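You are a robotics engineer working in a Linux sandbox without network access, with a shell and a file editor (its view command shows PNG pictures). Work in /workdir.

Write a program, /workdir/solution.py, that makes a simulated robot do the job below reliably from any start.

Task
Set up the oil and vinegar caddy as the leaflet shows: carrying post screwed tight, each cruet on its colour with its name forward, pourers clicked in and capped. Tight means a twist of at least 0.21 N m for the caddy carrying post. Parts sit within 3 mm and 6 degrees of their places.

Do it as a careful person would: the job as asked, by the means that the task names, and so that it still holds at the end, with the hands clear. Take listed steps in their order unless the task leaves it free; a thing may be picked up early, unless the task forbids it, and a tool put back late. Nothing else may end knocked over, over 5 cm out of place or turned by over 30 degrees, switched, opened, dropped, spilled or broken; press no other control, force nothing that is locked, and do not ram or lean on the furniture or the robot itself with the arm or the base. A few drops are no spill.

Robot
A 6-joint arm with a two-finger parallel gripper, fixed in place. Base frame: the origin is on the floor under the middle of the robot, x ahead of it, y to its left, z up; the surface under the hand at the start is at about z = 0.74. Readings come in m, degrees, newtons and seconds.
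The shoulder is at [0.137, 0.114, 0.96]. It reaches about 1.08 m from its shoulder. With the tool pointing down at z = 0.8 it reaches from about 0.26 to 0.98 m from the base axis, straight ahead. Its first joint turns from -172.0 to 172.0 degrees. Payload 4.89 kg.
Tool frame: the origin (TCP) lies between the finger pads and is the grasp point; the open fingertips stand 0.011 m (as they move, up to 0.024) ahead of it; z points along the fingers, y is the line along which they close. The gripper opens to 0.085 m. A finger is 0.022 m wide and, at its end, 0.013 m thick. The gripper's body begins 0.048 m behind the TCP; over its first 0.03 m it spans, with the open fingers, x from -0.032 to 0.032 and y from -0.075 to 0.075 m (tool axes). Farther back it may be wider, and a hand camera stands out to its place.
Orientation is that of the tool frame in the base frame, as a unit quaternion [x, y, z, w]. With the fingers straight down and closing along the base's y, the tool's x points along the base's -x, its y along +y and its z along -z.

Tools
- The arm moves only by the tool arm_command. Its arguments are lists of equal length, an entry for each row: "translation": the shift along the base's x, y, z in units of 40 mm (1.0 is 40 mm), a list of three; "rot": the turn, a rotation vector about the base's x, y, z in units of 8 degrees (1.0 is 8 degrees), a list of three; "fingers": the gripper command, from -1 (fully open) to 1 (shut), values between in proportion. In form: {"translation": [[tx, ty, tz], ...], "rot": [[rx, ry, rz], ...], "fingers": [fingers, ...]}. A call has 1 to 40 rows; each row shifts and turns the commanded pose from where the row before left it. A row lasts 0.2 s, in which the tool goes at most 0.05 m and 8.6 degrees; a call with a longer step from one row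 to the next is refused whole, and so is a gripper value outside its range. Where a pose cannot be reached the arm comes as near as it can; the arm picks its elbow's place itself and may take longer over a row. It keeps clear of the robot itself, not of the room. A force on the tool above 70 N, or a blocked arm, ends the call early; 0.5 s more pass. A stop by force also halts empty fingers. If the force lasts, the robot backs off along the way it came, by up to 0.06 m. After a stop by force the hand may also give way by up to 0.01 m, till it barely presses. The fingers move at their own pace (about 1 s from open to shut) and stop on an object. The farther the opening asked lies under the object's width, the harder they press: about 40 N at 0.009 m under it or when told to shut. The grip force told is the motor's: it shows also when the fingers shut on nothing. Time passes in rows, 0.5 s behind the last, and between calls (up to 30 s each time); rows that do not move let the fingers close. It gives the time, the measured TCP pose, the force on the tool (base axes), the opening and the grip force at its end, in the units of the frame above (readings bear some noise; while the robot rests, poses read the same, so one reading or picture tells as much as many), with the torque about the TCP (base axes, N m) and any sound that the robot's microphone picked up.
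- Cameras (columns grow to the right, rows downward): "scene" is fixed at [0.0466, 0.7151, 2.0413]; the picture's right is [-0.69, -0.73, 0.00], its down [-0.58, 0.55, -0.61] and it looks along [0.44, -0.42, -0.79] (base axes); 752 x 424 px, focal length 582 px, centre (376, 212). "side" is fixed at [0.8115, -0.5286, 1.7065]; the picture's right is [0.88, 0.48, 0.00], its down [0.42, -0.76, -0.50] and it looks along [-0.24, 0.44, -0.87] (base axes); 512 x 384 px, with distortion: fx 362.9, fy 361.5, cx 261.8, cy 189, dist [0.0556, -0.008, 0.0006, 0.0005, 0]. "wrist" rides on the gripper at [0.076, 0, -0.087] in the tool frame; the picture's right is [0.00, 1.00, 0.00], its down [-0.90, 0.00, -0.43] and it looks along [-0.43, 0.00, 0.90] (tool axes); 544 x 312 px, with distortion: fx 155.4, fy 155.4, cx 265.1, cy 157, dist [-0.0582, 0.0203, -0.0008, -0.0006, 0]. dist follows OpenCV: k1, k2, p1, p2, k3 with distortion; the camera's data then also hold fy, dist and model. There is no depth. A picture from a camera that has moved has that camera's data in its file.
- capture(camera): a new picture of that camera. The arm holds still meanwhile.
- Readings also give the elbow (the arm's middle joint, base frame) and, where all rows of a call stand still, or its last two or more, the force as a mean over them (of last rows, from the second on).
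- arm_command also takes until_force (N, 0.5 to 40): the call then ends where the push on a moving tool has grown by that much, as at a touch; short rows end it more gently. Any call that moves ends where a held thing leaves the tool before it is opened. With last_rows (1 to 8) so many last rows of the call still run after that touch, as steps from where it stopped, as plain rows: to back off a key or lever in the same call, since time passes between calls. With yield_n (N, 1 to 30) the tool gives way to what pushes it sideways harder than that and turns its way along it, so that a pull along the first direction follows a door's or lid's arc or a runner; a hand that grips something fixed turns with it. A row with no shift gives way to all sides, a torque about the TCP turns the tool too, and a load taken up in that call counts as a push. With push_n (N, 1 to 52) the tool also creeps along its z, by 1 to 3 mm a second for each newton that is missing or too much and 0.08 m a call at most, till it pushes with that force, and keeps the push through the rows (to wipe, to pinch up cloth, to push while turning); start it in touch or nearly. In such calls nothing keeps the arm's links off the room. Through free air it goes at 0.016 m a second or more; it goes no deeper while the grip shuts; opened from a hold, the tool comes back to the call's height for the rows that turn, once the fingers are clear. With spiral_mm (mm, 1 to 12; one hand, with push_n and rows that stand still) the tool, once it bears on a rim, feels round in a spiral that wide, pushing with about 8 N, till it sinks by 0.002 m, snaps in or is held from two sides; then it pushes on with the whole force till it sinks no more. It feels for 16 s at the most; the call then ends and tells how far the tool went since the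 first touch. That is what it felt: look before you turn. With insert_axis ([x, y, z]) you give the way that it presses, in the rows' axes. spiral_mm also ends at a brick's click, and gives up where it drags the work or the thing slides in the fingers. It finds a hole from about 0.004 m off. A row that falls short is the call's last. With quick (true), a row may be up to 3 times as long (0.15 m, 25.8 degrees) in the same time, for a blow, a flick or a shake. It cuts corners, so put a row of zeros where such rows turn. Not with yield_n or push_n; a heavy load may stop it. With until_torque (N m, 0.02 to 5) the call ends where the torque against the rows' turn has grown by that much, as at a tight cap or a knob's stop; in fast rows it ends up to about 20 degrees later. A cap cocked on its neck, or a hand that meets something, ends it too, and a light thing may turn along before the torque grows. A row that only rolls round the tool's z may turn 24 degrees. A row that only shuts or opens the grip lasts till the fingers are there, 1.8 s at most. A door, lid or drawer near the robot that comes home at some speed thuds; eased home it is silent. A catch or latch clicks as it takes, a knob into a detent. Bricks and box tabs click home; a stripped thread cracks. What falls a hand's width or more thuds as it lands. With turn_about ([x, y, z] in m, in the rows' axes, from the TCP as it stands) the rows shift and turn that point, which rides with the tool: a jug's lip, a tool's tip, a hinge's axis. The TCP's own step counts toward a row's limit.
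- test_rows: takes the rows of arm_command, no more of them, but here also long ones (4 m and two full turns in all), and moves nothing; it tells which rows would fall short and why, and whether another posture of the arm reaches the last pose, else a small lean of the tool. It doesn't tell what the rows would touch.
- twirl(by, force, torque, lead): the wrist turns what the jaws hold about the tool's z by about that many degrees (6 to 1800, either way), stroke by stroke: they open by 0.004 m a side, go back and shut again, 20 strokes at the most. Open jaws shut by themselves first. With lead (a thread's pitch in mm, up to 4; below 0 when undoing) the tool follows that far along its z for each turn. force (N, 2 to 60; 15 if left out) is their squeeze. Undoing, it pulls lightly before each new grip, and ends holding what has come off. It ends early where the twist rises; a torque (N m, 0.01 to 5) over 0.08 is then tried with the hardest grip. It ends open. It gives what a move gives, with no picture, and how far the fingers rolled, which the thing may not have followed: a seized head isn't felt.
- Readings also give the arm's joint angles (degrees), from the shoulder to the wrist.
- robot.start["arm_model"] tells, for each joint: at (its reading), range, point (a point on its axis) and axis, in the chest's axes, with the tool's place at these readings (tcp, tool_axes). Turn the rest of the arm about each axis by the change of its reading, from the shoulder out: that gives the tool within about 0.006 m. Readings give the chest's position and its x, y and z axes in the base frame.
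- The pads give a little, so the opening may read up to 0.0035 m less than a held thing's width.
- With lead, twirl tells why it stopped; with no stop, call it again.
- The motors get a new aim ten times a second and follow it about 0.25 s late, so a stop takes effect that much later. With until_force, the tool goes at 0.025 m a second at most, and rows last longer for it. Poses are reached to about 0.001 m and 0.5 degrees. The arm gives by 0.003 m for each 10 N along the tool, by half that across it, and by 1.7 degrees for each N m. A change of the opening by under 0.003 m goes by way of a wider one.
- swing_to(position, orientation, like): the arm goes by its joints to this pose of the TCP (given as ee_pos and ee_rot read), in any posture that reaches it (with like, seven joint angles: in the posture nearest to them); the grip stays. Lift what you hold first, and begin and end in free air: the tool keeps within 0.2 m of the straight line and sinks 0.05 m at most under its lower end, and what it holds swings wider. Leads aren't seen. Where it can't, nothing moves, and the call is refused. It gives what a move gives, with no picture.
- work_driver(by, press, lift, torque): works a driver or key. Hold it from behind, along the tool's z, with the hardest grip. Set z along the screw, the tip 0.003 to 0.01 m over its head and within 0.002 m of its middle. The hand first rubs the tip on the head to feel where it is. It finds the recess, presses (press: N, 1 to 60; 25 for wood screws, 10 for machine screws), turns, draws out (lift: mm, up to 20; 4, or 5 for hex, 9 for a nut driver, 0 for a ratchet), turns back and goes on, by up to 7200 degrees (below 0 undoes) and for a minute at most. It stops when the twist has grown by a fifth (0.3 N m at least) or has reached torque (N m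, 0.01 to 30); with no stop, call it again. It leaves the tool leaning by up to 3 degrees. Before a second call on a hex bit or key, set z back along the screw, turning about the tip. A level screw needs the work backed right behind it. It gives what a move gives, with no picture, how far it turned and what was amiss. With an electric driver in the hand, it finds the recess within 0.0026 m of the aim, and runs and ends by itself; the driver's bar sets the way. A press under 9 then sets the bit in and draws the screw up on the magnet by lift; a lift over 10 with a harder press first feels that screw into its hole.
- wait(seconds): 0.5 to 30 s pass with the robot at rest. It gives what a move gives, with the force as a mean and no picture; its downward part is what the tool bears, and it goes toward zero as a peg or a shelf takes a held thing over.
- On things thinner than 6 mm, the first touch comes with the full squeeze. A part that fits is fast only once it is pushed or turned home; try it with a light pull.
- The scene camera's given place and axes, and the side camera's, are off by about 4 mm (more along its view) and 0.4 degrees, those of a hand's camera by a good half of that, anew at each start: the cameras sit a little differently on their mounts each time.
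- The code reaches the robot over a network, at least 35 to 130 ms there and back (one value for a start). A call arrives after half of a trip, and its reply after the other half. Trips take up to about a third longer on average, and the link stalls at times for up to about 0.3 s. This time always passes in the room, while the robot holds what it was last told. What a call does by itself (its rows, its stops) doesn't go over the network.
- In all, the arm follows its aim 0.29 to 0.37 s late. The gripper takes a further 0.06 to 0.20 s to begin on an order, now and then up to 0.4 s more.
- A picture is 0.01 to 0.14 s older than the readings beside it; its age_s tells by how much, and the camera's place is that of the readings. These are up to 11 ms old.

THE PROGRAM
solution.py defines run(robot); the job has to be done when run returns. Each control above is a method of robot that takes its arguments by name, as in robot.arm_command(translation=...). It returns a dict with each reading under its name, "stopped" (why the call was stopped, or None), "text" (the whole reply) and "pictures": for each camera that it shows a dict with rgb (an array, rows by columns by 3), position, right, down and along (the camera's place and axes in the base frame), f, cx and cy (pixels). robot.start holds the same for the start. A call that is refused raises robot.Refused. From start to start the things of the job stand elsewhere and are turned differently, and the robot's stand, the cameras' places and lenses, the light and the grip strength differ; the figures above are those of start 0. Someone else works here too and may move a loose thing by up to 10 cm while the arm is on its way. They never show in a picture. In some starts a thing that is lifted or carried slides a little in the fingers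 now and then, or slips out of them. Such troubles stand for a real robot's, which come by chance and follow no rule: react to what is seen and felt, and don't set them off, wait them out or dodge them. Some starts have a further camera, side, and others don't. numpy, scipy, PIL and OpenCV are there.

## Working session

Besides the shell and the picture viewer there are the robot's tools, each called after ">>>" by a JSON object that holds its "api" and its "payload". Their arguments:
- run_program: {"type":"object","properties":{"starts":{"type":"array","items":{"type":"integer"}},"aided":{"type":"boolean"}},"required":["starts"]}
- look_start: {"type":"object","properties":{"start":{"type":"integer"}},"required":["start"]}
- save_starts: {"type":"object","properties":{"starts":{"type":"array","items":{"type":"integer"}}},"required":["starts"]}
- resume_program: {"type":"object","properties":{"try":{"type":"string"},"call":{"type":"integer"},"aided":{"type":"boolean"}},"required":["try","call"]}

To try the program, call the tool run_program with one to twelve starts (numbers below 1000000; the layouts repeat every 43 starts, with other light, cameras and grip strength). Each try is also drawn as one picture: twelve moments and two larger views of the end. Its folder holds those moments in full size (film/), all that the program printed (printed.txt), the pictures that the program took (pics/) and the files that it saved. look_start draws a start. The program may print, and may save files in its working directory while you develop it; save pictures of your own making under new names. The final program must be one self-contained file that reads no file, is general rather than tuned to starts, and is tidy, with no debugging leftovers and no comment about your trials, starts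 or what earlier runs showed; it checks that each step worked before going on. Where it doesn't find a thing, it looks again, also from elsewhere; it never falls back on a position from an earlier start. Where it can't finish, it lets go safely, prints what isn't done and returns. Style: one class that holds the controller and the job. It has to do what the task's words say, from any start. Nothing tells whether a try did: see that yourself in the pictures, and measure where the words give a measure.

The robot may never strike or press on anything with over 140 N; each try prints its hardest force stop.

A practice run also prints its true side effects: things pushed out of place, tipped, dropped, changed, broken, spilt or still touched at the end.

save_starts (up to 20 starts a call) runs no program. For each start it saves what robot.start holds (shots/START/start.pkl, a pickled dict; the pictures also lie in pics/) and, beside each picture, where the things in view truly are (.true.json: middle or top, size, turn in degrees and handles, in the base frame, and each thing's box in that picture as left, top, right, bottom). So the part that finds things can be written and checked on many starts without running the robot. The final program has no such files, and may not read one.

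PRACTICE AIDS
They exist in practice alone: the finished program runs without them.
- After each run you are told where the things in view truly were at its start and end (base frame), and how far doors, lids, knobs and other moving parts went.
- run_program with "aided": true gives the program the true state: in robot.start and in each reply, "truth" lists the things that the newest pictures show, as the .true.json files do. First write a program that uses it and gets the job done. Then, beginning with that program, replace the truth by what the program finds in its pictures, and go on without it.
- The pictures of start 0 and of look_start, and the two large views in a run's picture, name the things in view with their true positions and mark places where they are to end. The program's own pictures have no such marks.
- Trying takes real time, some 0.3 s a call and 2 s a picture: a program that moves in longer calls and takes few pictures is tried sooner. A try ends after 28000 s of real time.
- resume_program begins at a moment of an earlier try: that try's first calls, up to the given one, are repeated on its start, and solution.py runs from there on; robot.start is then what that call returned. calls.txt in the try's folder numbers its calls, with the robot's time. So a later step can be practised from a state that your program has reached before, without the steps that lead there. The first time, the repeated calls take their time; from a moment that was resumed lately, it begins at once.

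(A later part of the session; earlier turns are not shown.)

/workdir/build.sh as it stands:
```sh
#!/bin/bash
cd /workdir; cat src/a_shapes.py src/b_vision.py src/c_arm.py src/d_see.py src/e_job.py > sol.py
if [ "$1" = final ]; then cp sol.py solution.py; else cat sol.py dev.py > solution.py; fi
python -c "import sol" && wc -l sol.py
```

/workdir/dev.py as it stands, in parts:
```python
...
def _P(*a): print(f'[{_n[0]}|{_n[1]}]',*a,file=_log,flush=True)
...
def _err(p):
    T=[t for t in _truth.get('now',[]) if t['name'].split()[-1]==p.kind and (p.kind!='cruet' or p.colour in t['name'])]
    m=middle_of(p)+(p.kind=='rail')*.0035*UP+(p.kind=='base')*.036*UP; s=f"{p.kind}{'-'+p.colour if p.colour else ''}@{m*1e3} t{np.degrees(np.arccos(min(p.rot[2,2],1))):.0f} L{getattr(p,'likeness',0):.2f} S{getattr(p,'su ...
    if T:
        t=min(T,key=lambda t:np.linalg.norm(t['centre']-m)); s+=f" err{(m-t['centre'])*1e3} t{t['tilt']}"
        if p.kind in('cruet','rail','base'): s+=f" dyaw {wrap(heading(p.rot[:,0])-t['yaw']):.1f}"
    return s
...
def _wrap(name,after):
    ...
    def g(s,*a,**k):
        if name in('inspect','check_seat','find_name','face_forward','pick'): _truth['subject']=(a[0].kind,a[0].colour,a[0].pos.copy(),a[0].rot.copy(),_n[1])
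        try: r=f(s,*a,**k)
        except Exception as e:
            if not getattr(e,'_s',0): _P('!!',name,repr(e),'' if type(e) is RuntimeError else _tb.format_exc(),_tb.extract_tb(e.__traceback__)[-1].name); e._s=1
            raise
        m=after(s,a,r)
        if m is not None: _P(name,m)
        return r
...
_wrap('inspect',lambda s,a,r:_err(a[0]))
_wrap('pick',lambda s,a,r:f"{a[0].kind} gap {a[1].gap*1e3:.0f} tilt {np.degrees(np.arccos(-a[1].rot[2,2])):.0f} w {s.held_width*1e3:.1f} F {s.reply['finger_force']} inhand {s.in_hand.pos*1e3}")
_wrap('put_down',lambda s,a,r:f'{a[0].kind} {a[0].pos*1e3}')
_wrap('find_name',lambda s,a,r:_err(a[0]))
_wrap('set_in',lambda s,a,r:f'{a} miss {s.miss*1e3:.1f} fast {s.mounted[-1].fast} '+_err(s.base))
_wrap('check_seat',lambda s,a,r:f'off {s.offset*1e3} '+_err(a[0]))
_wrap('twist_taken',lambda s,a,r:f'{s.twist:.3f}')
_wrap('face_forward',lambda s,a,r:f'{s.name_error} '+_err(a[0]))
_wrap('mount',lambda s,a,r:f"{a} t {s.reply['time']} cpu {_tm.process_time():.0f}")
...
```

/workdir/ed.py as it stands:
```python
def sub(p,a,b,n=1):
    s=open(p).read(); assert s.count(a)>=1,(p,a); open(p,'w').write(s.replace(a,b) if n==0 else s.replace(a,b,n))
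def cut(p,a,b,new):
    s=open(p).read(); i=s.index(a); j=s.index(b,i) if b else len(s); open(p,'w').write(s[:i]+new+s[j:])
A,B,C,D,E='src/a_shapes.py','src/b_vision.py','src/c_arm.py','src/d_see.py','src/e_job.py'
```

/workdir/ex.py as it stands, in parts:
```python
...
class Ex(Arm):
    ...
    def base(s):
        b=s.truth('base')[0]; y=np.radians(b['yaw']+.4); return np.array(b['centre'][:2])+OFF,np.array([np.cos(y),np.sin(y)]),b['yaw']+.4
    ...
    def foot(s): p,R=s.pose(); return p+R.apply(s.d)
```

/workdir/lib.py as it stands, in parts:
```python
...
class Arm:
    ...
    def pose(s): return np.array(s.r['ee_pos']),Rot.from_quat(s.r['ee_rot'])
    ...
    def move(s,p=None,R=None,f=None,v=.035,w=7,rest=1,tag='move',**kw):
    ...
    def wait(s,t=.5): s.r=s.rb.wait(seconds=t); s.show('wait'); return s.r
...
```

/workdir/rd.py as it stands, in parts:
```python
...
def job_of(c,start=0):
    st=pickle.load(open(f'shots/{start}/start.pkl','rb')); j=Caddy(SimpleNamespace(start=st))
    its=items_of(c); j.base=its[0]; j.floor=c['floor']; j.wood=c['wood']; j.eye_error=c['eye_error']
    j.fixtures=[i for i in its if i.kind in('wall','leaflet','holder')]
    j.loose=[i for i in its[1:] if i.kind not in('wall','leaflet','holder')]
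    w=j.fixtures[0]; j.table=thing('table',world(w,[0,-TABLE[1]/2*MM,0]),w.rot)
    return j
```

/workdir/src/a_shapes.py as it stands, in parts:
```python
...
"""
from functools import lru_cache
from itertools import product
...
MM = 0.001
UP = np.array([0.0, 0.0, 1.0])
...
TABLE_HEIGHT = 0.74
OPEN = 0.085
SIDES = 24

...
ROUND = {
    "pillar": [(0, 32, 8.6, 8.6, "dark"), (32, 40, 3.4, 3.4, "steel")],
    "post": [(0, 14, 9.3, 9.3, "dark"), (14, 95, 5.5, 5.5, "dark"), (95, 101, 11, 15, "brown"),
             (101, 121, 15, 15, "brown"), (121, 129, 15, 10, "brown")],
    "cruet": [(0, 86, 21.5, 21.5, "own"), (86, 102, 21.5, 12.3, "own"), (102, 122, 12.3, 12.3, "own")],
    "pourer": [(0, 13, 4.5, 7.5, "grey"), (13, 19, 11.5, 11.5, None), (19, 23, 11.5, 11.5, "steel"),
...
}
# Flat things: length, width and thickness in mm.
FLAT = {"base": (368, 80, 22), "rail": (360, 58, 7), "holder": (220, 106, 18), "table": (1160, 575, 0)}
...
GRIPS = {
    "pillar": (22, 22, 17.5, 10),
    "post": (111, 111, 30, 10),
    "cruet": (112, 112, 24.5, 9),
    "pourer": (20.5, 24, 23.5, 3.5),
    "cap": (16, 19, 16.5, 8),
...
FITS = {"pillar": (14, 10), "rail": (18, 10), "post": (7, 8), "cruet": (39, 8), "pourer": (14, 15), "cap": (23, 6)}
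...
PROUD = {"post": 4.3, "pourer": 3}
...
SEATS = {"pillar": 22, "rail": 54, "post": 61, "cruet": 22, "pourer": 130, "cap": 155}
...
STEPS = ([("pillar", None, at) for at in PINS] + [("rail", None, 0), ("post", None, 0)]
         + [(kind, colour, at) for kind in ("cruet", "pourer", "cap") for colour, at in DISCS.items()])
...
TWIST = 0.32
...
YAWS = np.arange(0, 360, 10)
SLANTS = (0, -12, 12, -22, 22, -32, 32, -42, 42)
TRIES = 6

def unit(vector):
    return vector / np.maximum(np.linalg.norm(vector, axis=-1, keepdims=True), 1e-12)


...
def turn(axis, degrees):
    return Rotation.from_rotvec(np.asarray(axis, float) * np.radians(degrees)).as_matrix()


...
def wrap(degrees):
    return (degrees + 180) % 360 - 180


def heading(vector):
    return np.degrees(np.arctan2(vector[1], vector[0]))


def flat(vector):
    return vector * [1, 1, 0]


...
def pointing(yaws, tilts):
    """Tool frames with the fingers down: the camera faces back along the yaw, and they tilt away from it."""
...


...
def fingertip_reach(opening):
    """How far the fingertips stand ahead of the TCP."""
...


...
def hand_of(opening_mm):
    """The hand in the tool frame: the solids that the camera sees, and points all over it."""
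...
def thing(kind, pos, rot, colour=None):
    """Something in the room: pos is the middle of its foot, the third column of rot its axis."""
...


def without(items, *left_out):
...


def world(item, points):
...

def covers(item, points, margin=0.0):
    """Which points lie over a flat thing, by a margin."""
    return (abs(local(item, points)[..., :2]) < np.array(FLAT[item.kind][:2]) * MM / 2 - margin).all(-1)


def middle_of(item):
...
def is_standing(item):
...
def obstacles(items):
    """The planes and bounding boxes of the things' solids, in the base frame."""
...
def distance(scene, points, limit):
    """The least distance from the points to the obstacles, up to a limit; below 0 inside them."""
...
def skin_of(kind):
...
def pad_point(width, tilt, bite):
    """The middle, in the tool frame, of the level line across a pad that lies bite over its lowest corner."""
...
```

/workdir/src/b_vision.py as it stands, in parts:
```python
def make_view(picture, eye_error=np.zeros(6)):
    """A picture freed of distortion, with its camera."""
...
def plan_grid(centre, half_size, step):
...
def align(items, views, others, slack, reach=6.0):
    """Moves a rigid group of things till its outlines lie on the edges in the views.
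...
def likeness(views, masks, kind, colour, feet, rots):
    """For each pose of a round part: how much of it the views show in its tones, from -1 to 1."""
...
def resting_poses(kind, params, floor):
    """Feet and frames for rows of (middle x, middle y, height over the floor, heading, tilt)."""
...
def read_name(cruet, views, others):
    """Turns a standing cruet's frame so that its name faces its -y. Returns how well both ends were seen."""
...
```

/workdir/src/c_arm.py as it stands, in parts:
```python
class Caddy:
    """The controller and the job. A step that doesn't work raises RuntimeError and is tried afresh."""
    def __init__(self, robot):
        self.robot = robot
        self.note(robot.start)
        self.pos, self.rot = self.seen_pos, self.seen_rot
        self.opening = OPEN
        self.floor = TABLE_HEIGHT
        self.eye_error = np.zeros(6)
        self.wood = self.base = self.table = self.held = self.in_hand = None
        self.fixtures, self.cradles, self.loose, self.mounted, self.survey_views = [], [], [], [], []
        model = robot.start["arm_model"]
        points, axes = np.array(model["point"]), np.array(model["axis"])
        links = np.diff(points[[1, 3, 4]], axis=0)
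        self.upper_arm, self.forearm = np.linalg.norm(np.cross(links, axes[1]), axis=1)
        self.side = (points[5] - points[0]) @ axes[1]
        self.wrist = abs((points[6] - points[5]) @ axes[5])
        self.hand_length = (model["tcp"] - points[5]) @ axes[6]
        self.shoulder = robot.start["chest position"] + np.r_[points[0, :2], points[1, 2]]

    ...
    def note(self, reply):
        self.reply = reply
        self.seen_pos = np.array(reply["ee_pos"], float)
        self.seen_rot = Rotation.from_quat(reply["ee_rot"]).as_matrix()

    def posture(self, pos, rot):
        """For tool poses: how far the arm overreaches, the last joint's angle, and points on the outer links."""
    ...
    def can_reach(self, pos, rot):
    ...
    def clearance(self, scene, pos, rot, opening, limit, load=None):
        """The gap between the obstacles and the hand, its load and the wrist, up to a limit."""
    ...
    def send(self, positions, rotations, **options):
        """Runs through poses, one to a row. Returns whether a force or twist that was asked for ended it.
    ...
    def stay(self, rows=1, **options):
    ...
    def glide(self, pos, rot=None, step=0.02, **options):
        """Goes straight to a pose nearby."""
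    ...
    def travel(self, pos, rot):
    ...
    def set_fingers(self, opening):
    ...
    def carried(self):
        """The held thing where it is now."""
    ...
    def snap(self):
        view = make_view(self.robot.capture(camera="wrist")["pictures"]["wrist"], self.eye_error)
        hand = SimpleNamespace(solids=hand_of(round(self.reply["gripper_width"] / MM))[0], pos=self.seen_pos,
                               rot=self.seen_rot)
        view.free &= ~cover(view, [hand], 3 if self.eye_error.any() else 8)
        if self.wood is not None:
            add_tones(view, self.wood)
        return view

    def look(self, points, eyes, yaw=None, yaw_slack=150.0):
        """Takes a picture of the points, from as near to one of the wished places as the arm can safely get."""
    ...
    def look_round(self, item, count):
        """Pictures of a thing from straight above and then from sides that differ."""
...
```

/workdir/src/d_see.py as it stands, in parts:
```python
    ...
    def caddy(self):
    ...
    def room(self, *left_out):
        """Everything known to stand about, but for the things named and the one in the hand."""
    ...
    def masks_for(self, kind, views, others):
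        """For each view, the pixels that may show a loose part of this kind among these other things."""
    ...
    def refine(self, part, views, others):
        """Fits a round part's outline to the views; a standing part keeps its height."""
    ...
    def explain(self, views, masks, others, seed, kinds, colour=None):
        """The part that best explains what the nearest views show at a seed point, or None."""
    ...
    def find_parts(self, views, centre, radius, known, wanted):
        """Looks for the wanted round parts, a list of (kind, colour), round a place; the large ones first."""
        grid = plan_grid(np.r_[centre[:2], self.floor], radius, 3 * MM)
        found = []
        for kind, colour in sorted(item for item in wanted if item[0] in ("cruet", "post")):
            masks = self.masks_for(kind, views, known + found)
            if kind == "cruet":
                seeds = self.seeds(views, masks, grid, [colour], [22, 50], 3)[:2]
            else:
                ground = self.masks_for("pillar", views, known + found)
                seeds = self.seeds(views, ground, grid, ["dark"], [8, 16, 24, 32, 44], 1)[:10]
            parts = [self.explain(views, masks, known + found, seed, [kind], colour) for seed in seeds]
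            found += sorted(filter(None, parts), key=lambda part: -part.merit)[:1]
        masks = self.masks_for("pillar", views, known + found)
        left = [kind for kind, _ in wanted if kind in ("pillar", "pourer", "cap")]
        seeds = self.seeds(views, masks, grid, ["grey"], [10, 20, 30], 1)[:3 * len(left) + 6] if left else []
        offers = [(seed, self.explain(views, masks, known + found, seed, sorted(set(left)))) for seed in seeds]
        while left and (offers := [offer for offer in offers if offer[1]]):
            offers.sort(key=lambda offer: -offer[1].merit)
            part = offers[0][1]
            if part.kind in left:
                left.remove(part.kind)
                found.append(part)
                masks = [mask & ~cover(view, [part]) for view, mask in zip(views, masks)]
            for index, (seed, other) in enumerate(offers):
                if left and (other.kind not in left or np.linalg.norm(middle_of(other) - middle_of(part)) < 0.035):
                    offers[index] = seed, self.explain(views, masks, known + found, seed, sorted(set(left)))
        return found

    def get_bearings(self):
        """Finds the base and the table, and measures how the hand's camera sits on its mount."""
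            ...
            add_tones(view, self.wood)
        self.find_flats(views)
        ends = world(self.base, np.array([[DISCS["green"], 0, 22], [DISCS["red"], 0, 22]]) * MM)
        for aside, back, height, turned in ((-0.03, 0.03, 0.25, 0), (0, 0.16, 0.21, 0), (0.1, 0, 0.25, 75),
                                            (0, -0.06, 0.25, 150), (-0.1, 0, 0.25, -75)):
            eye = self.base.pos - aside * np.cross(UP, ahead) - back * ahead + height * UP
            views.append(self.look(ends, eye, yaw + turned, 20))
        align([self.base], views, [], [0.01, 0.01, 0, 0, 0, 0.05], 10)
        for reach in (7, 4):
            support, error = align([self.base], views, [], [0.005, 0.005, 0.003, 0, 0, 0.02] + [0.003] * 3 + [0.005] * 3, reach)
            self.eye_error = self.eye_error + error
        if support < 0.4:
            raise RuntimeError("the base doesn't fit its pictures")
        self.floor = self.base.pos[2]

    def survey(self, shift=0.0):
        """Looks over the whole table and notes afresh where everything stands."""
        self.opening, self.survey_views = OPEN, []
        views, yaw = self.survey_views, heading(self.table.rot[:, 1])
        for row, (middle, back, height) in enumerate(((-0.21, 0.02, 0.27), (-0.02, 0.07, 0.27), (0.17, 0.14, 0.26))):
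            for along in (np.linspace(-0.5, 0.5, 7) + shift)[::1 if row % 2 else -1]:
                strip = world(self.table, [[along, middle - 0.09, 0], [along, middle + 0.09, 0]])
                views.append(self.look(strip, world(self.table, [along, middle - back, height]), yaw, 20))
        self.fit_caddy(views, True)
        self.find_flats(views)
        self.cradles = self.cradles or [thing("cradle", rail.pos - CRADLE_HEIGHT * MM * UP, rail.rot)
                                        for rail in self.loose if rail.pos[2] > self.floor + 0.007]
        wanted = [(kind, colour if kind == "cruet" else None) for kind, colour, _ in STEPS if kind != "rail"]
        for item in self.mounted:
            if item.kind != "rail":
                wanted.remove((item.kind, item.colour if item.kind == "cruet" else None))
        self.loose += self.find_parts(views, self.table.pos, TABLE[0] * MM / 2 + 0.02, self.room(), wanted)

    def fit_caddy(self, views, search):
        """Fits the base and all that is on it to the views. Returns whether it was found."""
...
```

```bash
cd /workdir && cat > src/e_job.py <<'E'

    # ---- Picking and placing ----

    def look_at_rail(self, rail):
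        ends = world(rail, np.outer([-0.17, 0, 0.17], [1, 0, 0]))
        ahead = self.table.rot[:, 1]
        return [self.look(ends, rail.pos + 0.22 * UP + offset, heading(ahead))
                for offset in (0.06 * rail.rot[:, 0], -0.06 * rail.rot[:, 0] - 0.12 * ahead)]

    def inspect(self, part):
        """Looks at a loose part closely and notes its exact pose. Returns the pictures."""
        others = self.room(part)
        if part.kind == "rail":
            views = self.look_at_rail(part)
            align([part], views, others, [0.005, 0.005, 0, 0, 0, 0.03], 8)
            found = align([part], views, others, [0.002, 0.002, 0.0002, 0, 0, 0.01], 4)[0] > 0.4 and part
        else:
            views = self.look_round(part, 2 if is_standing(part) and part.kind != "pourer" else 3)
            seed = middle_of(part) if part.kind in SMALL or not is_standing(part) else part.pos + 0.02 * UP
            found = self.explain(views, self.masks_for(part.kind, views, others), others, seed,
                                 SMALL if part.kind in SMALL else [part.kind], part.colour)
        if not found:
            raise RuntimeError(f"the {part.kind} isn't where it was")
        vars(part).update(vars(found))
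        return views

    def grasps(self, part, tilts, *left_out):
        """The grasps with these tilts that the arm reaches and that leave a gap round the hand, the best first."""
        *heights, width, bite = np.array(GRIPS[part.kind]) * MM
        lying, yaws, shifts = not is_standing(part), YAWS, [0]
        if part.kind == "rail":
            yaws, shifts = heading(part.rot[:, 0]) + np.array([0, 180]), [0, -0.025, 0.025]
        elif lying:
            yaws = heading(part.rot[:, 2]) + np.array([0, 180])
        scene, hand, found = obstacles(self.room(part, *left_out)), hand_of(round(width / MM))[1], []
        for shift, yaw, tilt in product(shifts, yaws, tilts):
            point, rot = world(part, [shift, 0, heights[lying]]), pointing(yaw, tilt)
            depth = 0.012 if lying else bite + 0.006 * abs(np.sin(np.radians(tilt)))
            pos = point - rot @ pad_point(width, tilt, min(depth, point[2] - self.floor - 0.0025))
            if not (self.can_reach(pos, rot) and self.can_reach(pos + 0.03 * UP, rot)):
                continue
            if (hand[hand[:, 2] < -0.04] @ rot[2]).min() + pos[2] < self.floor + 0.006:
                continue
            for spare in (0.016, 0.009):
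                gap = min(self.clearance(scene, pos, rot, opening, 0.012) for opening in (width + spare, width))
                cost = 20 * abs(shift) + abs(tilt) / 30 + (spare < 0.01) - gap / 0.003 + self.effort(pos, rot)
                found.append(SimpleNamespace(pos=pos, rot=rot, opening=width + spare, gap=gap, cost=cost))
                if gap > 0.006:
                    break
        return sorted((grasp for grasp in found if grasp.gap > 0.001), key=lambda grasp: grasp.cost)

    def plumb_grasps(self, part, *left_out):
        """The grasps of a standing part from straight above."""
        return self.grasps(part, [0], *left_out) if is_standing(part) else []

    def upright_grasps(self, part, *left_out):
        """The grasps in which the hand can hold a part upright; of a lying one, those that point toward its foot."""
        if is_standing(part):
            return self.grasps(part, SLANTS, *left_out)
        return [grasp for grasp in self.grasps(part, (-52, -45, -38, 38, 45, 52), *left_out)
                if grasp.rot[:, 2] @ part.rot[:, 2] < -0.3]

    def effort(self, pos, rot):
        """A small cost for rolling the wrist far from where it is, or toward the end of its range."""
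        roll, now = self.posture(pos, rot)[1], self.posture(self.pos, self.rot)[1]
        return abs(roll - now) / 400 + abs(roll) / 400

    def placings(self, part, load, goal, turns, *left_out):
        """Tool poses that bring a part, held as load, to the goal, turned about the vertical by these angles."""
        scene, found = obstacles(self.room(part, *left_out)), []
        opening = GRIPS[part.kind][2] * MM + RELEASE
        for angle in turns:
            rot = turn(UP, angle) @ goal.rot @ load.rot.T
            pos = goal.pos - rot @ load.pos
            if self.can_reach(pos, rot) and self.can_reach(pos + 0.06 * UP, rot):
                gap = self.clearance(scene, pos, rot, opening, 0.012)
                if gap > 0.0015 and (hand_of(round(opening / MM))[1] @ rot[2]).min() + pos[2] > self.floor:
                    cost = self.effort(pos, rot) - gap / 0.004
                    found.append(SimpleNamespace(pos=pos, rot=rot, angle=angle, cost=cost))
        return sorted(found, key=lambda placing: placing.cost)

    def pick(self, part, grasp, views):
        """Grips a part after a last look at it from close by."""
        self.opening = grasp.opening
        rise = world(part, skin_of(part.kind))[:, 2].max() + 0.045 - grasp.pos[2]
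        self.travel(grasp.pos + max(rise, 0.04) * UP, grasp.rot)
        last, before, others = self.snap(), middle_of(part), self.room(part)
        if align([thing(part.kind, part.pos, part.rot)], [last], others, np.full(6, 1e-4), 3)[0] < 0.15:
            raise RuntimeError(f"the {part.kind} isn't where it was")
        if part.kind != "rail":
            self.refine(part, views + [last], others)
        pos = grasp.pos + middle_of(part) - before
        self.glide(pos + 0.04 * UP, grasp.rot, 0.012)
        self.glide(pos + 0.03 * UP, grasp.rot, 0.0025)
        if self.glide(pos, grasp.rot, 0.002, until_force=6) and self.seen_pos[2] > pos[2] + 0.002:
            raise RuntimeError(f"the hand met something on its way to the {part.kind}")
        self.set_fingers(0.0)
        self.stay(2)
        width = self.reply["gripper_width"]
        if not -0.006 < width - GRIPS[part.kind][2] * MM < 0.003:
            raise RuntimeError(f"the fingers didn't get the {part.kind}")
        load = seen_from(part, self.seen_pos, self.seen_rot)
        load.pos[1] = 0
        askew = load.rot[:, 0 if part.kind == "rail" else 2]
        load.rot = Rotation.from_rotvec(np.cross(askew, unit(askew * [1, 0, 1]))).as_matrix() @ load.rot
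        self.held, self.in_hand, self.held_width = part, load, width

    def lift(self, height):
        self.glide(self.pos + 0.012 * UP, step=0.003)
        self.glide(self.pos + (height - 0.012) * UP, step=0.01)

    def let_go(self):
        """Opens the fingers and draws the hand up and off. Returns the part, now where it was put."""
        part, put = self.held, self.carried()
        part.pos, part.rot = put.pos, put.rot
        self.held = self.in_hand = None
        self.set_fingers(self.held_width + RELEASE)
        self.lift(0.045)
        self.opening = OPEN
        return part

    def put_down(self, goal, turns):
        """Sets the held part down at a goal, turned by one of these angles."""
        placings = self.placings(self.held, self.in_hand, goal, turns)
        if not placings:
            raise RuntimeError(f"there is no room to put the {goal.kind} down")
        pos, rot = placings[0].pos, placings[0].rot
        self.travel(pos + 0.035 * UP, rot)
        self.glide(pos + 0.023 * UP, rot, 0.002)
        if not self.glide(pos - 0.016 * UP, rot, 0.001, until_force=2):
            raise RuntimeError(f"the {goal.kind} didn't reach the table")
        part = self.let_go()
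        part.pos[2] = goal.pos[2]
        if is_standing(goal):
            part.rot = turn(UP, heading(part.rot[:, 0]))

    def free_spots(self, part):
        """Places on the table with room round them, the best first."""
        grid = world(self.table, plan_grid(np.zeros(3), 0.56, 0.035).reshape(-1, 3))
        radius = np.linalg.norm(grid[:, :2], axis=1)
        grid = grid[covers(self.table, grid, 0.07) & (radius > 0.45) & (radius < 0.88)]
        grid = grid[np.linalg.norm(flat(grid - middle_of(part)), axis=1) > 0.05]
        scene = obstacles(self.room(part))
        gaps = np.array([distance(scene, point + np.outer([0.005, 0.02], UP), 0.1) for point in grid])
        order = np.argsort(np.linalg.norm(grid - part.pos, axis=1) / 8 - gaps)
        return grid[order][gaps[order] > 0.035]

    def moves_aside(self, part):
        """Grasps and goals that stand a part on a free spot, or else lay it there so that it can be stood up."""
        spots = self.free_spots(part)[:16]
        for spot, grasp in product(spots, self.upright_grasps(part)[:6]):
            yield grasp, thing(part.kind, spot, np.eye(3)), YAWS
        grasps = [] if is_standing(part) else self.grasps(part, SLANTS)[:8]
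        for spot, angle in product(spots if grasps else [], (180, 135, 225, 90, 270)):
            feet, rots = resting_poses(part.kind, np.array([[*spot[:2], 0, heading(spot) + angle, 89]]), self.floor)
            goal = thing(part.kind, feet[0], rots[0])
            gap = distance(obstacles(self.room(part)), world(goal, skin_of(part.kind)), 0.02)
            if gap > 0.015 and self.upright_grasps(goal, part):
                goal.rot = goal.rot @ turn(UP, heading(goal.rot[2]) - heading(part.rot[2]))
                yield from ((grasp, goal, [0]) for grasp in grasps)

    def way_aside(self, part):
        """The first of a round part's moves aside that the hand has room for, or None."""
        return next(((grasp, goal, turns) for grasp, goal, turns in (self.moves_aside(part) if part.kind in ROUND else [])
                     if self.placings(part, seen_from(part, grasp.pos, grasp.rot), goal, turns[::2])), None)

    def stand_aside(self, part, views):
        """Moves a part to a free spot. Returns whether there was a way."""
        way = self.way_aside(part)
        if way:
            self.pick(part, way[0], views)
            self.lift(0.045)
            self.put_down(*way[1:])
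        return bool(way)

    def make_room(self, part, possible):
        """Moves away one of the fewest loose parts that have to go for some move of a part to become possible."""
        loose = self.loose
        blockers = [item for item in without(loose, part) if item.kind in ROUND]
        blockers.sort(key=lambda item: (item.kind != "pourer", -np.linalg.norm(middle_of(item) - middle_of(part))))
        for item in list(blockers):
            self.loose = without(loose, *without(blockers, item))
            if possible():
                blockers = without(blockers, item)
        self.loose = without(loose, *blockers)
        helps, self.loose = possible(), loose
        if not (helps and any(self.stand_aside(item, self.inspect(item)) for item in blockers[::-1])):
            raise RuntimeError(f"there is no room for the hand at the {part.kind}")

    def clear_caddy(self):
        """Takes off whatever has come to lie on the base or the rail."""
        for part in [item for item in self.loose if item.kind in ROUND]:
            points = world(part, skin_of(part.kind))
            if any(item.kind in ("base", "rail") and covers(item, points, 0.002).any() for item in self.room()):
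                views = self.inspect(part)
                while not self.stand_aside(part, views):
                    self.make_room(part, lambda: self.way_aside(part))

    # ---- The job ----

    def seat_of(self, kind, colour, at, proud=False):
        """Where a part belongs, or where it is set in; pourers and caps go by where their cruet stands."""
        seat = thing(kind, world(self.base, np.array([at, 0, SEATS[kind] + proud * PROUD.get(kind, 0)]) * MM),
                     self.base.rot, colour)
        if kind in ("pourer", "cap"):
            seat.pos[:2] = self.fitted("cruet", at).pos[:2]
        return seat

    def fitted(self, kind, at):
        return next((item for item in self.mounted if item.kind == kind and item.at == at), None)

    def grasp_for(self, part, goal):
        """The best grasp in which the hand can bring a part to its seat, or None."""
        grasps = self.plumb_grasps(part)
        if part.kind in ("pourer", "cap") and not grasps:
            grasps = self.upright_grasps(part)
        for turns in {"cruet": [[0], YAWS], "rail": [[0, 180]]}.get(part.kind, [YAWS]):
            for grasp in grasps if len(turns) < 3 else grasps[:4]:
                if self.placings(part, seen_from(part, grasp.pos, grasp.rot), goal, turns):
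                    return grasp
        return None

    def fetch(self, kind, colour, at):
        """Picks up a part of this kind so that it can be set in from above."""
        goal = self.seat_of(kind, colour, at, True)
        for _ in range(8):
            parts = [item for item in self.loose if item.kind == kind and (kind != "cruet" or item.colour == colour)]
            if not parts:
                raise RuntimeError(f"no {kind} is to be seen")
            part = min(parts, key=lambda item: min((grasp.cost for grasp in self.plumb_grasps(item)), default=99))
            views = self.inspect(part)
            if part.kind != kind:
                continue
            if kind == "cruet" and is_standing(part):
                self.find_name(part, views)
            grasp = self.grasp_for(part, goal)
            if grasp:
                self.pick(part, grasp, views)
                return self.lift(0.035)
            if self.plumb_grasps(part):
                self.make_room(part, lambda: self.grasp_for(part, goal))
            elif not self.stand_aside(part, views):
                self.make_room(part, lambda: self.grasp_for(part, goal) or self.way_aside(part))
        raise RuntimeError(f"the {kind} can't be gripped")

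    def find_name(self, cruet, views):
        """Looks at a loose cruet from the sides till it has seen which way the name faces."""
        views = views + [view for view in self.survey_views if np.linalg.norm(view.eye - cruet.pos) < 0.4]
        for angles in ((-25, 0, 25), (35, 60), (-35, -60), None):
            if read_name(cruet, views, self.room(cruet)) > 0.3 or not angles:
                return
            views.append(self.look_at_name(cruet, angles))

    def look_at_name(self, cruet, angles):
        front = world(cruet, np.array([[0, -24, 40], [0, -24, 80]]) * MM)
        return self.look(front, [world(cruet, turn(UP, angle) @ [0, -0.16, 0.19]) for angle in angles])

    def set_in(self, kind, colour, at):
        """Brings the held part to its seat, after a look at the caddy, and presses it home."""
        part, ahead = self.held, self.table.rot[:, 1]
        middle = world(self.base, np.array([[0.6 * at - 70, 0, 22], [0.6 * at + 70, 0, 22]]) * MM)
        eye = middle.mean(0) + max(170 + SEATS[kind], 250) * MM * UP - (0.11 if kind == "rail" else 0.02) * ahead
        if not self.fit_caddy([self.look(middle, eye, heading(ahead) + 90 * (kind == "rail"))], True):
            raise RuntimeError("the caddy isn't where it was")
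        placings = self.placings(part, self.in_hand, self.seat_of(kind, colour, at, True),
                                 [0, 180] if kind == "rail" else YAWS)
        if kind in ("cruet", "rail"):
            placings.sort(key=lambda placing: abs(wrap(placing.angle)))
        if not placings:
            raise RuntimeError(f"there is no room to set the {kind} in")
        pos, rot = placings[0].pos, placings[0].rot
        depth, push = FITS[kind]
        self.travel(pos + (depth + 27) * MM * UP, rot)
        self.glide(pos + (depth + 15) * MM * UP, rot, 0.002)
        touched = self.glide(pos + (depth + 6) * MM * UP, rot, 0.001, until_force=4)
        if not (touched or self.glide(pos - 0.009 * UP, rot, 0.001, until_force=4)):
            raise RuntimeError(f"the {kind} met nothing at its seat")
        for _ in range(2):
            if self.seen_pos[2] > pos[2] + 0.0035 and not self.clicked:
                self.stay(3, push_n=push, spiral_mm=4, insert_axis=[0, 0, -1])
        if kind in ("pillar", "rail", "pourer") and not self.clicked:
            self.stay(4, push_n=push, insert_axis=[0, 0, -1])
        if self.seen_pos[2] > pos[2] + 0.004 and not self.clicked:
            raise RuntimeError(f"the {kind} doesn't go in")
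        part.at, part.fast = at, kind not in PROUD
        self.loose, self.mounted = without(self.loose, part), self.mounted + [part]
        try:
            if kind == "post":
                self.screw_tight(part)
            else:
                self.let_go()
        finally:
            part.pos, part.rot = self.seat_of(kind, colour, at).pos, turn(UP, heading(part.rot[:, 0]))

    def check_seat(self, part):
        """Looks whether a part of the caddy sits at its seat; if not, it no longer counts to the caddy."""
        views = self.look_at_rail(part) if part.kind == "rail" else self.look_round(part, 2)
        if not self.fit_caddy(views, False):
            raise RuntimeError("the caddy isn't where it was")
        seen = thing(part.kind, part.pos, part.rot, part.colour)
        turns = [0, 0.01, 0.01] if part.kind == "rail" else [0, 0, 0]
        seen.support, _ = align([seen], views, self.room(part), [0.002, 0.002, 0.002] + turns)
        seen.likeness = 1 if part.kind == "rail" else likeness(views, [view.free for view in views], part.kind,
                                                               part.colour, seen.pos[None], seen.rot[None])[0]
        self.seen = seen
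        if seen.support < 0.35 or seen.likeness < 0 or np.linalg.norm(seen.pos - part.pos) > 0.0055:
            self.mounted = without(self.mounted, part)
            raise RuntimeError(f"the {part.kind} doesn't sit in its place")
        part.pos[:2] = seen.pos[:2]
        return views

    def screw_tight(self, post):
        """Runs the post in the fingers down its thread, till it takes the twist without turning on."""
        self.held = self.in_hand = None
        for _ in range(4):
            self.note(self.robot.twirl(by=1800, force=15, torque=TWIST, lead=1.0))
            self.pos, self.rot, opening = self.seen_pos, self.seen_rot, self.reply["gripper_width"]
            if "twist" in (self.reply["stopped"] or ""):
                self.set_fingers(0.0)
                self.stay(2)
                post.fast = self.send([self.pos] * 30, turn(np.outer(np.arange(1, 31), UP), -0.7) @ self.rot,
                                      until_torque=TWIST)
            self.set_fingers(opening)
            if post.fast:
                break
        self.lift(0.045)
        self.opening = OPEN

    def press_home(self, pourer):
        """Presses on a pourer's collar with the fingertips, one to each side of the spout."""
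        self.opening = 0.014
        pos = world(pourer, UP * (ROUND["pourer"][2][1] * MM + fingertip_reach(self.opening)))
        scene, rots = obstacles(self.room(pourer)), pointing(YAWS, 0)
        rot = min(rots[self.can_reach(pos, rots)], default=pointing(0, 0),
                  key=lambda rot: self.effort(pos, rot) - self.clearance(scene, pos, rot, self.opening, 0.012) / 0.004)
        self.travel(pos + 0.045 * UP, rot)
        self.glide(pos + 0.033 * UP, rot, 0.002)
        if self.glide(pos - 0.005 * UP, rot, 0.001, until_force=4):
            self.stay(4, push_n=20)
        self.lift(0.045)
        self.opening = OPEN

    def holds_on(self):
        """Whether a light pull at the held pourer takes up the weight of its cruet."""
        start = self.pos
        self.glide(start + 0.007 * UP, step=0.001)
        self.note(self.robot.wait(seconds=4))
        pull = -self.reply["force"][2]
        self.glide(start - 0.004 * UP, step=0.001, until_force=6)
        return pull > 0.7

    def make_fast(self, part, views):
        """Screws or presses home a post or pourer that sits loose at its seat."""
        if part.kind == "pourer":
            if not self.clicked:
                self.press_home(part)
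            part.fast = self.clicked
        grasps = [] if part.fast else self.plumb_grasps(part)
        if grasps:
            seat = part.pos.copy()
            self.pick(part, grasps[0], views)
            if part.kind == "post":
                self.screw_tight(part)
            else:
                part.fast = self.holds_on() or self.clicked
                self.let_go()
            part.pos, part.rot = seat, np.eye(3)
        if not part.fast:
            raise RuntimeError(f"the {part.kind} doesn't get fast")

    def turn_in_place(self, cruet, angle, views):
        """Lifts a cruet a little in its hole and turns it by an angle, or as much of it as there is room for."""
        on_top = [item for item in self.mounted if item.kind in ("pourer", "cap") and item.at == cruet.at]
        grasps = self.plumb_grasps(cruet, *on_top)[:20]
        for share in (1, 0.7, 0.45, 0.25):
            goal = thing("cruet", cruet.pos, turn(UP, share * angle) @ cruet.rot)
            moves = [(grasp, placing) for grasp in grasps
                     for placing in self.placings(cruet, seen_from(cruet, grasp.pos, grasp.rot), goal, [0], *on_top)
                     if abs(self.posture(placing.pos, placing.rot)[1] - self.posture(grasp.pos, grasp.rot)[1]) < 181]
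            if moves:
                self.pick(cruet, min(moves, key=lambda move: move[0].cost + move[1].cost)[0], views)
                start = self.pos
                self.glide(start + 0.003 * UP, step=0.001)
                self.glide(self.pos, turn(UP, share * angle) @ self.rot)
                self.glide(start - 0.004 * UP, step=0.001, until_force=3)
                self.let_go()
                cruet.pos[2], cruet.rot = goal.pos[2], turn(UP, heading(cruet.rot[:, 0]))
                return
        raise RuntimeError("there is no room to turn the cruet")

    def face_forward(self, cruet, tolerance):
        """Reads the name of a cruet in the caddy and turns it till the name faces the front."""
        for _ in range(6):
            views = [self.look_at_name(cruet, [angle]) for angle in (-25, 25)]
            self.refine(cruet, views, self.room(cruet))
            if cruet.support < 0.3:
                raise RuntimeError("the cruet isn't where it was")
            sure = read_name(cruet, views, self.room(cruet)) > 0.15
            error = wrap(heading(self.base.rot[:, 0]) - heading(cruet.rot[:, 0]))
            self.name_error = error, sure
            if abs(error) > tolerance:
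                self.turn_in_place(cruet, error, views)
            elif sure:
                return
        raise RuntimeError("the cruet's name doesn't come to face the front")

    def mount(self, kind, colour, at):
        """Does one step of the leaflet, or what is left of it."""
        if not self.fitted(kind, at):
            self.clear_caddy()
            self.fetch(kind, colour, at)
            self.clicked = False
            self.set_in(kind, colour, at)
        part = self.fitted(kind, at)
        views = self.check_seat(part)
        if not part.fast:
            self.make_fast(part, views)
        if kind == "cruet":
            self.face_forward(part, 2.3)

    def free_hand(self):
        """Puts back what the hand still holds and draws it up. Returns the part that it has lost, if any."""
        part = self.held
        if part and self.reply["gripper_width"] > self.held_width - 0.005:
            if any(part is item for item in self.mounted):
                self.glide(self.pos - 0.012 * UP, step=0.001, until_force=3)
                self.let_go()
            else:
                self.lift(0.06)
                self.put_down(thing(part.kind, part.pos, part.rot), [0] if part.kind == "rail" else YAWS)
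            return None
        self.held = self.in_hand = None
        self.set_fingers(min(self.reply["gripper_width"] + RELEASE, OPEN))
        self.lift(0.05)
        self.opening = OPEN
        return part

    def recover(self, attempt, step):
        """Frees the hand and looks over the table again; a part that slipped may have fallen into its seat."""
        lost = self.free_hand()
        if lost and lost.kind == step[0] and not self.fitted(step[0], step[2]):
            part = self.seat_of(*step)
            part.at, part.fast = step[2], part.kind not in PROUD
            if np.linalg.norm(flat(self.pos - part.pos)) < 0.03:
                self.mounted.append(part)
                with suppress(RuntimeError):
                    self.check_seat(part)
        self.survey(0.05 * (attempt % 3 - 1))

    def persist(self, action, step):
        """Tries an action for a step of the leaflet till it works, with a fresh look round after each trouble."""
        for attempt in range(TRIES):
            try:
                if self.table is None or not self.eye_error.any():
                    self.get_bearings()
                if attempt or not self.survey_views:
                    self.recover(attempt + 1, step)
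                return action(*step)
            except (RuntimeError, self.robot.Refused) as trouble:
                print(f"{describe(step)}: {trouble}.")
        raise RuntimeError(f"{describe(step)} didn't work in {TRIES} tries")

    def last_look(self, kind, colour, at):
        """Makes sure that a cruet is still capped and still shows its name."""
        self.mount(kind, colour, at)
        self.face_forward(self.fitted("cruet", at), 3.5)

    def work(self):
        tasks = [(self.mount, step) for step in STEPS] + [(self.last_look, step) for step in STEPS[-4:]]
        try:
            while tasks:
                self.persist(*tasks[0])
                tasks.pop(0)
            print("The caddy is set up.")
        except RuntimeError as trouble:
            print(f"Stopped, as {trouble}. Not done or not checked: "
                  + ", ".join(dict.fromkeys(describe(step) for _, step in tasks)) + ".")
            with suppress(RuntimeError, self.robot.Refused):
                self.free_hand()


def run(robot):
    Caddy(robot).work()
E
python - <<'E'
from ed import *
sub(A,'from functools import lru_cache','from contextlib import suppress\nfrom functools import lru_cache')
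sub(A,'OPEN = 0.085\n','OPEN, RELEASE = 0.085, 0.014\n')
sub(A,'# Flat things:','SMALL = ("cap", "pillar", "pourer")\n# Flat things:')
sub(A,'''def covers(''','''def seen_from(item, pos, rot):
    """A thing with its pose given in the frame of a tool at this pose."""
    return thing(item.kind, (item.pos - pos) @ rot, rot.T @ item.rot, item.colour)


def covers(''')
sub(A,'''def unit(vector):''','''def describe(step):
    kind, colour, at = step
    side = "" if at == 0 else "left " if at < 0 else "right "
    return f"the {colour} {kind}" if colour else f"the {side}{kind}"


def unit(vector):''')
sub(D,'if kind in ("pillar", "pourer", "cap")]','if kind in SMALL]')
sub(C,'''        self.robot = robot
        self.note''','''        self.robot, self.clicked = robot, False
        self.note''')
sub(C,'''        self.reply = reply
''','''        self.reply = reply
        self.clicked |= "snap" in reply["text"]
''')
sub(C,'''        view = make_view(self.robot.capture(camera="wrist")["pictures"]["wrist"], self.eye_error)
''','''        reply = self.robot.capture(camera="wrist")
        self.clicked |= "snap" in reply["text"]
        view = make_view(reply["pictures"]["wrist"], self.eye_error)
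''')
sub('dev.py',"np.arccos(-a[1].rot[2,2])","np.arccos(min(1,-a[1].rot[2,2]))")
sub('dev.py',"""_wrap('set_in',lambda s,a,r:f'{a} miss {s.miss*1e3:.1f} fast {s.mounted[-1].fast} '+_err(s.base))
_wrap('check_seat',lambda s,a,r:f'off {s.offset*1e3} '+_err(a[0]))
_wrap('twist_taken',lambda s,a,r:f'{s.twist:.3f}')
""","""_wrap('set_in',lambda s,a,r:f'{a} click {s.clicked} fast {s.mounted[-1].fast} '+_err(s.base))
_wrap('check_seat',lambda s,a,r:f'off {(s.seen.pos-s.seat_of(a[0].kind,a[0].colour,a[0].at).pos)*1e3} '+_err(s.seen))
_wrap('make_fast',lambda s,a,r:f'{a[0].kind} click {s.clicked}')
_wrap('holds_on',lambda s,a,r:f'{r}')
_wrap('last_look',lambda s,a,r:f"{a} t {s.reply['time']}")
""")
sub('dev.py',"            if not getattr(e,'_s',0): _P(","            if name=='check_seat' and hasattr(s,'seen'): _P('   seen',_err(s.seen))\n            if not getattr(e,'_s',0): _P(")
sub('rd.py',"in('wall','leaflet','holder')","in('wall','leaflet','holder','cradle')",0)
E
python - <<'E'
import pickle
st=pickle.load(open('/workdir/shots/0/start.pkl','rb')); print(st.keys())
E
./build.sh
```

```text
dict_keys(['stopped', 'text', 'time', 'ee_pos', 'ee_rot', 'force', 'wrist_torque', 'gripper_width', 'finger_force', 'joint angles', 'elbow', 'chest position', 'chest axes', 'pictures', 'arm_model'])
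1626 sol.py
```

```bash
cd /workdir && python - <<'E'
from ed import *
sub(E,"if self.table is None or not self.eye_error.any():","if not self.eye_error.any():")
sub(E,"""        part.pos[:2] = seen.pos[:2]
""","""        if part.kind == "cruet":
            part.pos[:2] = seen.pos[:2]
""")
cut(D,"        for reach in (7, 4):","    def survey(","""        slack = [0.005, 0.005, 0.003, 0, 0, 0.02] + [0.003] * 3 + [0.005] * 3
        (_, coarse), (support, fine) = [align([self.base], views, [], slack, reach) for reach in (7, 4)]
        if support < 0.4:
            raise RuntimeError("the base doesn't fit its pictures")
        self.eye_error, self.floor = coarse + fine, self.base.pos[2]

""")
E
./build.sh
```

```text
1626 sol.py
```

>>> {"api": "run_program", "payload": {"starts": [0,2,25,16], "aided": true}}

```text
start 0: the program ran to its end; ended at 1470 s after 599 calls; force stops 0; side effects: none; picture: runs/019_start0/film.png
truly, at the start (base frame, m): cruet caddy base middle [0.544, 0.123, 0.776], turned 89.0 degrees; black caddy pillar middle [0.587, -0.096, 0.76], turned -129.0 degrees; black caddy pillar middle [0.818, -0.177, 0.76], turned -151.0 degrees; caddy guard rail middle [0.734, 0.207, 0.757], turned -91.0 degrees; green cruet middle [0.728, 0.55, 0.801], turned -105.0 degrees; white dust cap middle [0.529, -0.128, 0.754], turned -2.0 degrees; yellow cruet middle [0.545, 0.456, 0.801], turned 4.0 degrees; white dust cap middle [0.91, -0.321, 0.754], turned -85.0 degrees; blue cruet middle [0.647, 0.506, 0.801], turned 22.0 degrees; white dust cap middle [0.511, -0.248, 0.754], turned -173.0 degrees; red cruet middle [0.658, 0.349, 0.801], turned -5.0 degrees; white dust cap middle [0.689, -0.021, 0.754], turned 61.0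 degrees; caddy carrying post middle [0.774, -0.234, 0.804], turned 161.0 degrees; steel pourer middle [0.569, -0.347, 0.764], turned -150.0 degrees; steel pourer middle [0.882, -0.232, 0.764], turned 109.0 degrees; steel pourer middle [0.65, -0.341, 0.764], turned -171.0 degrees
truly, at the end (base frame, m): cruet caddy base middle [0.543, 0.12, 0.776], turned 89.0 degrees; black caddy pillar middle [0.541, -0.048, 0.782], turned -110.0 degrees; black caddy pillar middle [0.545, 0.288, 0.782], turned -53.0 degrees; caddy guard rail middle [0.543, 0.12, 0.798], turned 89.0 degrees; green cruet middle [0.541, -0.005, 0.823], turned 89.0 degrees; white dust cap middle [0.544, 0.247, 0.91], turned 57.0 degrees; yellow cruet middle [0.541, 0.06, 0.823], turned 89.0 degrees; white dust cap middle [0.542, 0.06, 0.91], turned -95.0 degrees; blue cruet middle [0.542, 0.181, 0.823], turned 89.0 degrees; white dust cap middle [0.541, -0.004, 0.91], turned 176.0 degrees; red cruet middle [0.544, 0.247, 0.823], turned 92.0 degrees; white dust cap middle [0.542, 0.181, 0.91], turned 80.0 degrees; caddy carrying post middle [0.543, 0.12, 0.866], turned 142.0 degrees; steel pourer middle [0.541, 0.06, 0.894], turned -151.0 degrees; steel pourer middle [0.542, 0.181, 0.894], turned 179.0 degrees; steel pourer middle [0.541, -0.005, 0.894], turned -91.0 degrees
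The caddy is set up.

start 2: the program ran to its end; ended at 2059 s after 862 calls; force stops 0; side effects: none; picture: runs/019_start2/film.png
truly, at the start (base frame, m): cruet caddy base middle [0.433, -0.337, 0.776], turned 46.0 degrees; black caddy pillar middle [0.173, -0.501, 0.76], turned 145.0 degrees; black caddy pillar middle [0.205, -0.794, 0.76], turned -90.0 degrees; caddy guard rail middle [0.556, -0.436, 0.757], turned -131.0 degrees; green cruet middle [0.674, -0.115, 0.801], turned 16.0 degrees; white dust cap middle [0.263, -0.398, 0.754], turned -90.0 degrees; yellow cruet middle [0.906, -0.2, 0.801], turned -63.0 degrees; white dust cap middle [0.231, -0.416, 0.754], turned 125.0 degrees; blue cruet middle [0.597, -0.176, 0.801], turned -140.0 degrees; white dust cap middle [0.397, -0.764, 0.754], turned -18.0 degrees; red cruet middle [0.723, -0.241, 0.801], turned 58.0 degrees; white dust cap middle [0.313, -0.738, 0.754], turned 121.0 degrees; caddy carrying post middle [0.556, -0.433, 0.767], turned 66.0 degrees; steel pourer middle [0.394, -0.493, 0.764], turned 9.0 degrees; steel pourer middle [0.399, -0.252, 0.764], turned -151.0 degrees; steel pourer middle [0.484, -0.756, 0.764], turned -47.0 degrees
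truly, at the end (base frame, m): cruet caddy base middle [0.432, -0.333, 0.776], turned 45.0 degrees; black caddy pillar middle [0.55, -0.214, 0.782], turned -101.0 degrees; black caddy pillar middle [0.314, -0.452, 0.782], turned -166.0 degrees; caddy guard rail middle [0.432, -0.332, 0.798], turned 45.0 degrees; green cruet middle [0.345, -0.423, 0.823], turned 48.0 degrees; white dust cap middle [0.263, -0.398, 0.754], turned -90.0 degrees; yellow cruet middle [0.392, -0.374, 0.823], turned 46.0 degrees; white dust cap middle [0.231, -0.416, 0.754], turned 125.0 degrees; blue cruet middle [0.475, -0.291, 0.823], turned 45.0 degrees; white dust cap middle [0.397, -0.764, 0.754], turned -18.0 degrees; red cruet middle [0.521, -0.241, 0.823], turned 47.0 degrees; white dust cap middle [0.313, -0.738, 0.754], turned 121.0 degrees; caddy carrying post middle [0.432, -0.333, 0.866], turned 83.0 degrees; steel pourer middle [0.392, -0.374, 0.894], turned 115.0 degrees; steel pourer middle [0.345, -0.423, 0.894], turned -176.0 degrees; steel pourer middle [0.496, -0.788, 0.752], turned 27.0 degrees
the left pillar: there is no room for the hand at the post.
the left pillar: there is no room for the hand at the post.
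the blue pourer: the pourer slipped out of the fingers.
the red pourer: no pourer is to be seen.
the red pourer: no pourer is to be seen.
the red pourer: there is no room for the hand at the pourer.
the red pourer: no pourer is to be seen.
the red pourer: no pourer is to be seen.
the red pourer: no pourer is to be seen.
Stopped, as the red pourer didn't work in 6 tries. Not done or not checked: the red pourer, the green cap, the yellow cap, the blue cap, the red cap.

start 25: the program ran to its end; ended at 1720 s after 694 calls; force stops 0; side effects: none; picture: runs/019_start25/film.png
truly, at the start (base frame, m): cruet caddy base middle [0.629, 0.138, 0.776], turned 85.0 degrees; black caddy pillar middle [0.535, 0.076, 0.76], turned 136.0 degrees; black caddy pillar middle [0.692, -0.383, 0.76], turned 51.0 degrees; caddy guard rail middle [0.751, 0.156, 0.757], turned -86.0 degrees; green cruet middle [0.86, 0.566, 0.801], turned -49.0 degrees; white dust cap middle [0.831, -0.089, 0.754], turned 5.0 degrees; yellow cruet middle [0.581, 0.431, 0.801], turned -123.0 degrees; white dust cap middle [0.898, -0.117, 0.754], turned -10.0 degrees; blue cruet middle [0.722, 0.604, 0.801], turned 166.0 degrees; white dust cap middle [0.798, -0.159, 0.754], turned -15.0 degrees; red cruet middle [0.51, 0.35, 0.801], turned -154.0 degrees; white dust cap middle [0.662, -0.086, 0.754], turned 115.0 degrees; caddy carrying post middle [0.797, -0.347, 0.804], turned 176.0 degrees; steel pourer middle [0.522, 0.125, 0.764], turned -159.0 degrees; steel pourer middle [0.786, -0.226, 0.764], turned 164.0 degrees; steel pourer middle [0.64, -0.142, 0.768], turned -75.0 degrees
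truly, at the end (base frame, m): cruet caddy base middle [0.629, 0.137, 0.776], turned 85.0 degrees; black caddy pillar middle [0.645, 0.304, 0.782], turned -179.0 degrees; black caddy pillar middle [0.614, -0.031, 0.782], turned 86.0 degrees; caddy guard rail middle [0.63, 0.137, 0.798], turned 85.0 degrees; green cruet middle [0.62, 0.011, 0.823], turned 85.0 degrees; white dust cap middle [0.636, 0.197, 0.91], turned 12.0 degrees; yellow cruet middle [0.626, 0.078, 0.823], turned 84.0 degrees; white dust cap middle [0.621, 0.011, 0.91], turned 37.0 degrees; blue cruet middle [0.636, 0.197, 0.823], turned 84.0 degrees; white dust cap middle [0.626, 0.078, 0.91], turned -20.0 degrees; red cruet middle [0.644, 0.265, 0.823], turned 84.0 degrees; white dust cap middle [0.644, 0.265, 0.91], turned -127.0 degrees; caddy carrying post middle [0.629, 0.137, 0.866], turned -170.0 degrees; steel pourer middle [0.626, 0.078, 0.894], turned -135.0 degrees; steel pourer middle [0.62, 0.011, 0.894], turned -110.0 degrees; steel pourer middle [0.644, 0.265, 0.894], turned -41.0 degrees
the blue cap: the cap isn't where it was.
The caddy is set up.

start 16: the program ran to its end; ended at 1790 s after 779 calls; force stops 0; side effects: none; picture: runs/019_start16/film.png
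truly, at the start (base frame, m): cruet caddy base middle [0.768, 0.14, 0.776], turned -95.0 degrees; black caddy pillar middle [0.918, -0.083, 0.76], turned 120.0 degrees; black caddy pillar middle [0.676, -0.173, 0.76], turned -104.0 degrees; caddy guard rail middle [0.886, 0.14, 0.757], turned -90.0 degrees; green cruet middle [0.797, 0.424, 0.801], turned 154.0 degrees; white dust cap middle [0.716, -0.153, 0.754], turned 43.0 degrees; yellow cruet middle [0.696, 0.523, 0.801], turned 91.0 degrees; white dust cap middle [0.945, -0.001, 0.754], turned 110.0 degrees; blue cruet middle [0.766, 0.552, 0.801], turned -39.0 degrees; white dust cap middle [0.673, -0.108, 0.754], turned -35.0 degrees; red cruet middle [0.652, 0.385, 0.801], turned 74.0 degrees; white dust cap middle [0.924, -0.33, 0.754], turned 99.0 degrees; caddy carrying post middle [0.923, -0.243, 0.804], turned -117.0 degrees; steel pourer middle [0.701, -0.37, 0.764], turned -117.0 degrees; steel pourer middle [0.725, -0.166, 0.752], turned 89.0 degrees; steel pourer middle [0.85, -0.356, 0.764], turned 106.0 degrees
truly, at the end (base frame, m): cruet caddy base middle [0.766, 0.142, 0.776], turned -95.0 degrees; black caddy pillar middle [0.752, -0.026, 0.782], turned 55.0 degrees; black caddy pillar middle [0.78, 0.309, 0.782], turned -99.0 degrees; caddy guard rail middle [0.766, 0.142, 0.798], turned -95.0 degrees; green cruet middle [0.776, 0.269, 0.823], turned -94.0 degrees; white dust cap middle [0.716, -0.153, 0.754], turned 43.0 degrees; yellow cruet middle [0.77, 0.202, 0.823], turned -97.0 degrees; white dust cap middle [0.945, -0.001, 0.754], turned 110.0 degrees; blue cruet middle [0.762, 0.083, 0.823], turned -96.0 degrees; white dust cap middle [0.673, -0.108, 0.754], turned -35.0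 degrees; red cruet middle [0.756, 0.015, 0.823], turned -94.0 degrees; white dust cap middle [0.924, -0.33, 0.754], turned 99.0 degrees; caddy carrying post middle [0.766, 0.142, 0.866], turned -177.0 degrees; steel pourer middle [0.77, 0.202, 0.894], turned -82.0 degrees; steel pourer middle [0.725, -0.166, 0.752], turned 89.0 degrees; steel pourer middle [0.776, 0.269, 0.894], turned 71.0 degrees
the red pourer: there is no room for the hand at the pourer.
the red pourer: there is no room for the hand at the pourer.
the red pourer: there is no room for the hand at the pourer.
the red pourer: there is no room for the hand at the pourer.
the red pourer: there is no room for the hand at the pourer.
the red pourer: there is no room for the hand at the pourer.
Stopped, as the red pourer didn't work in 6 tries. Not done or not checked: the red pourer, the green cap, the yellow cap, the blue cap, the red cap.
```

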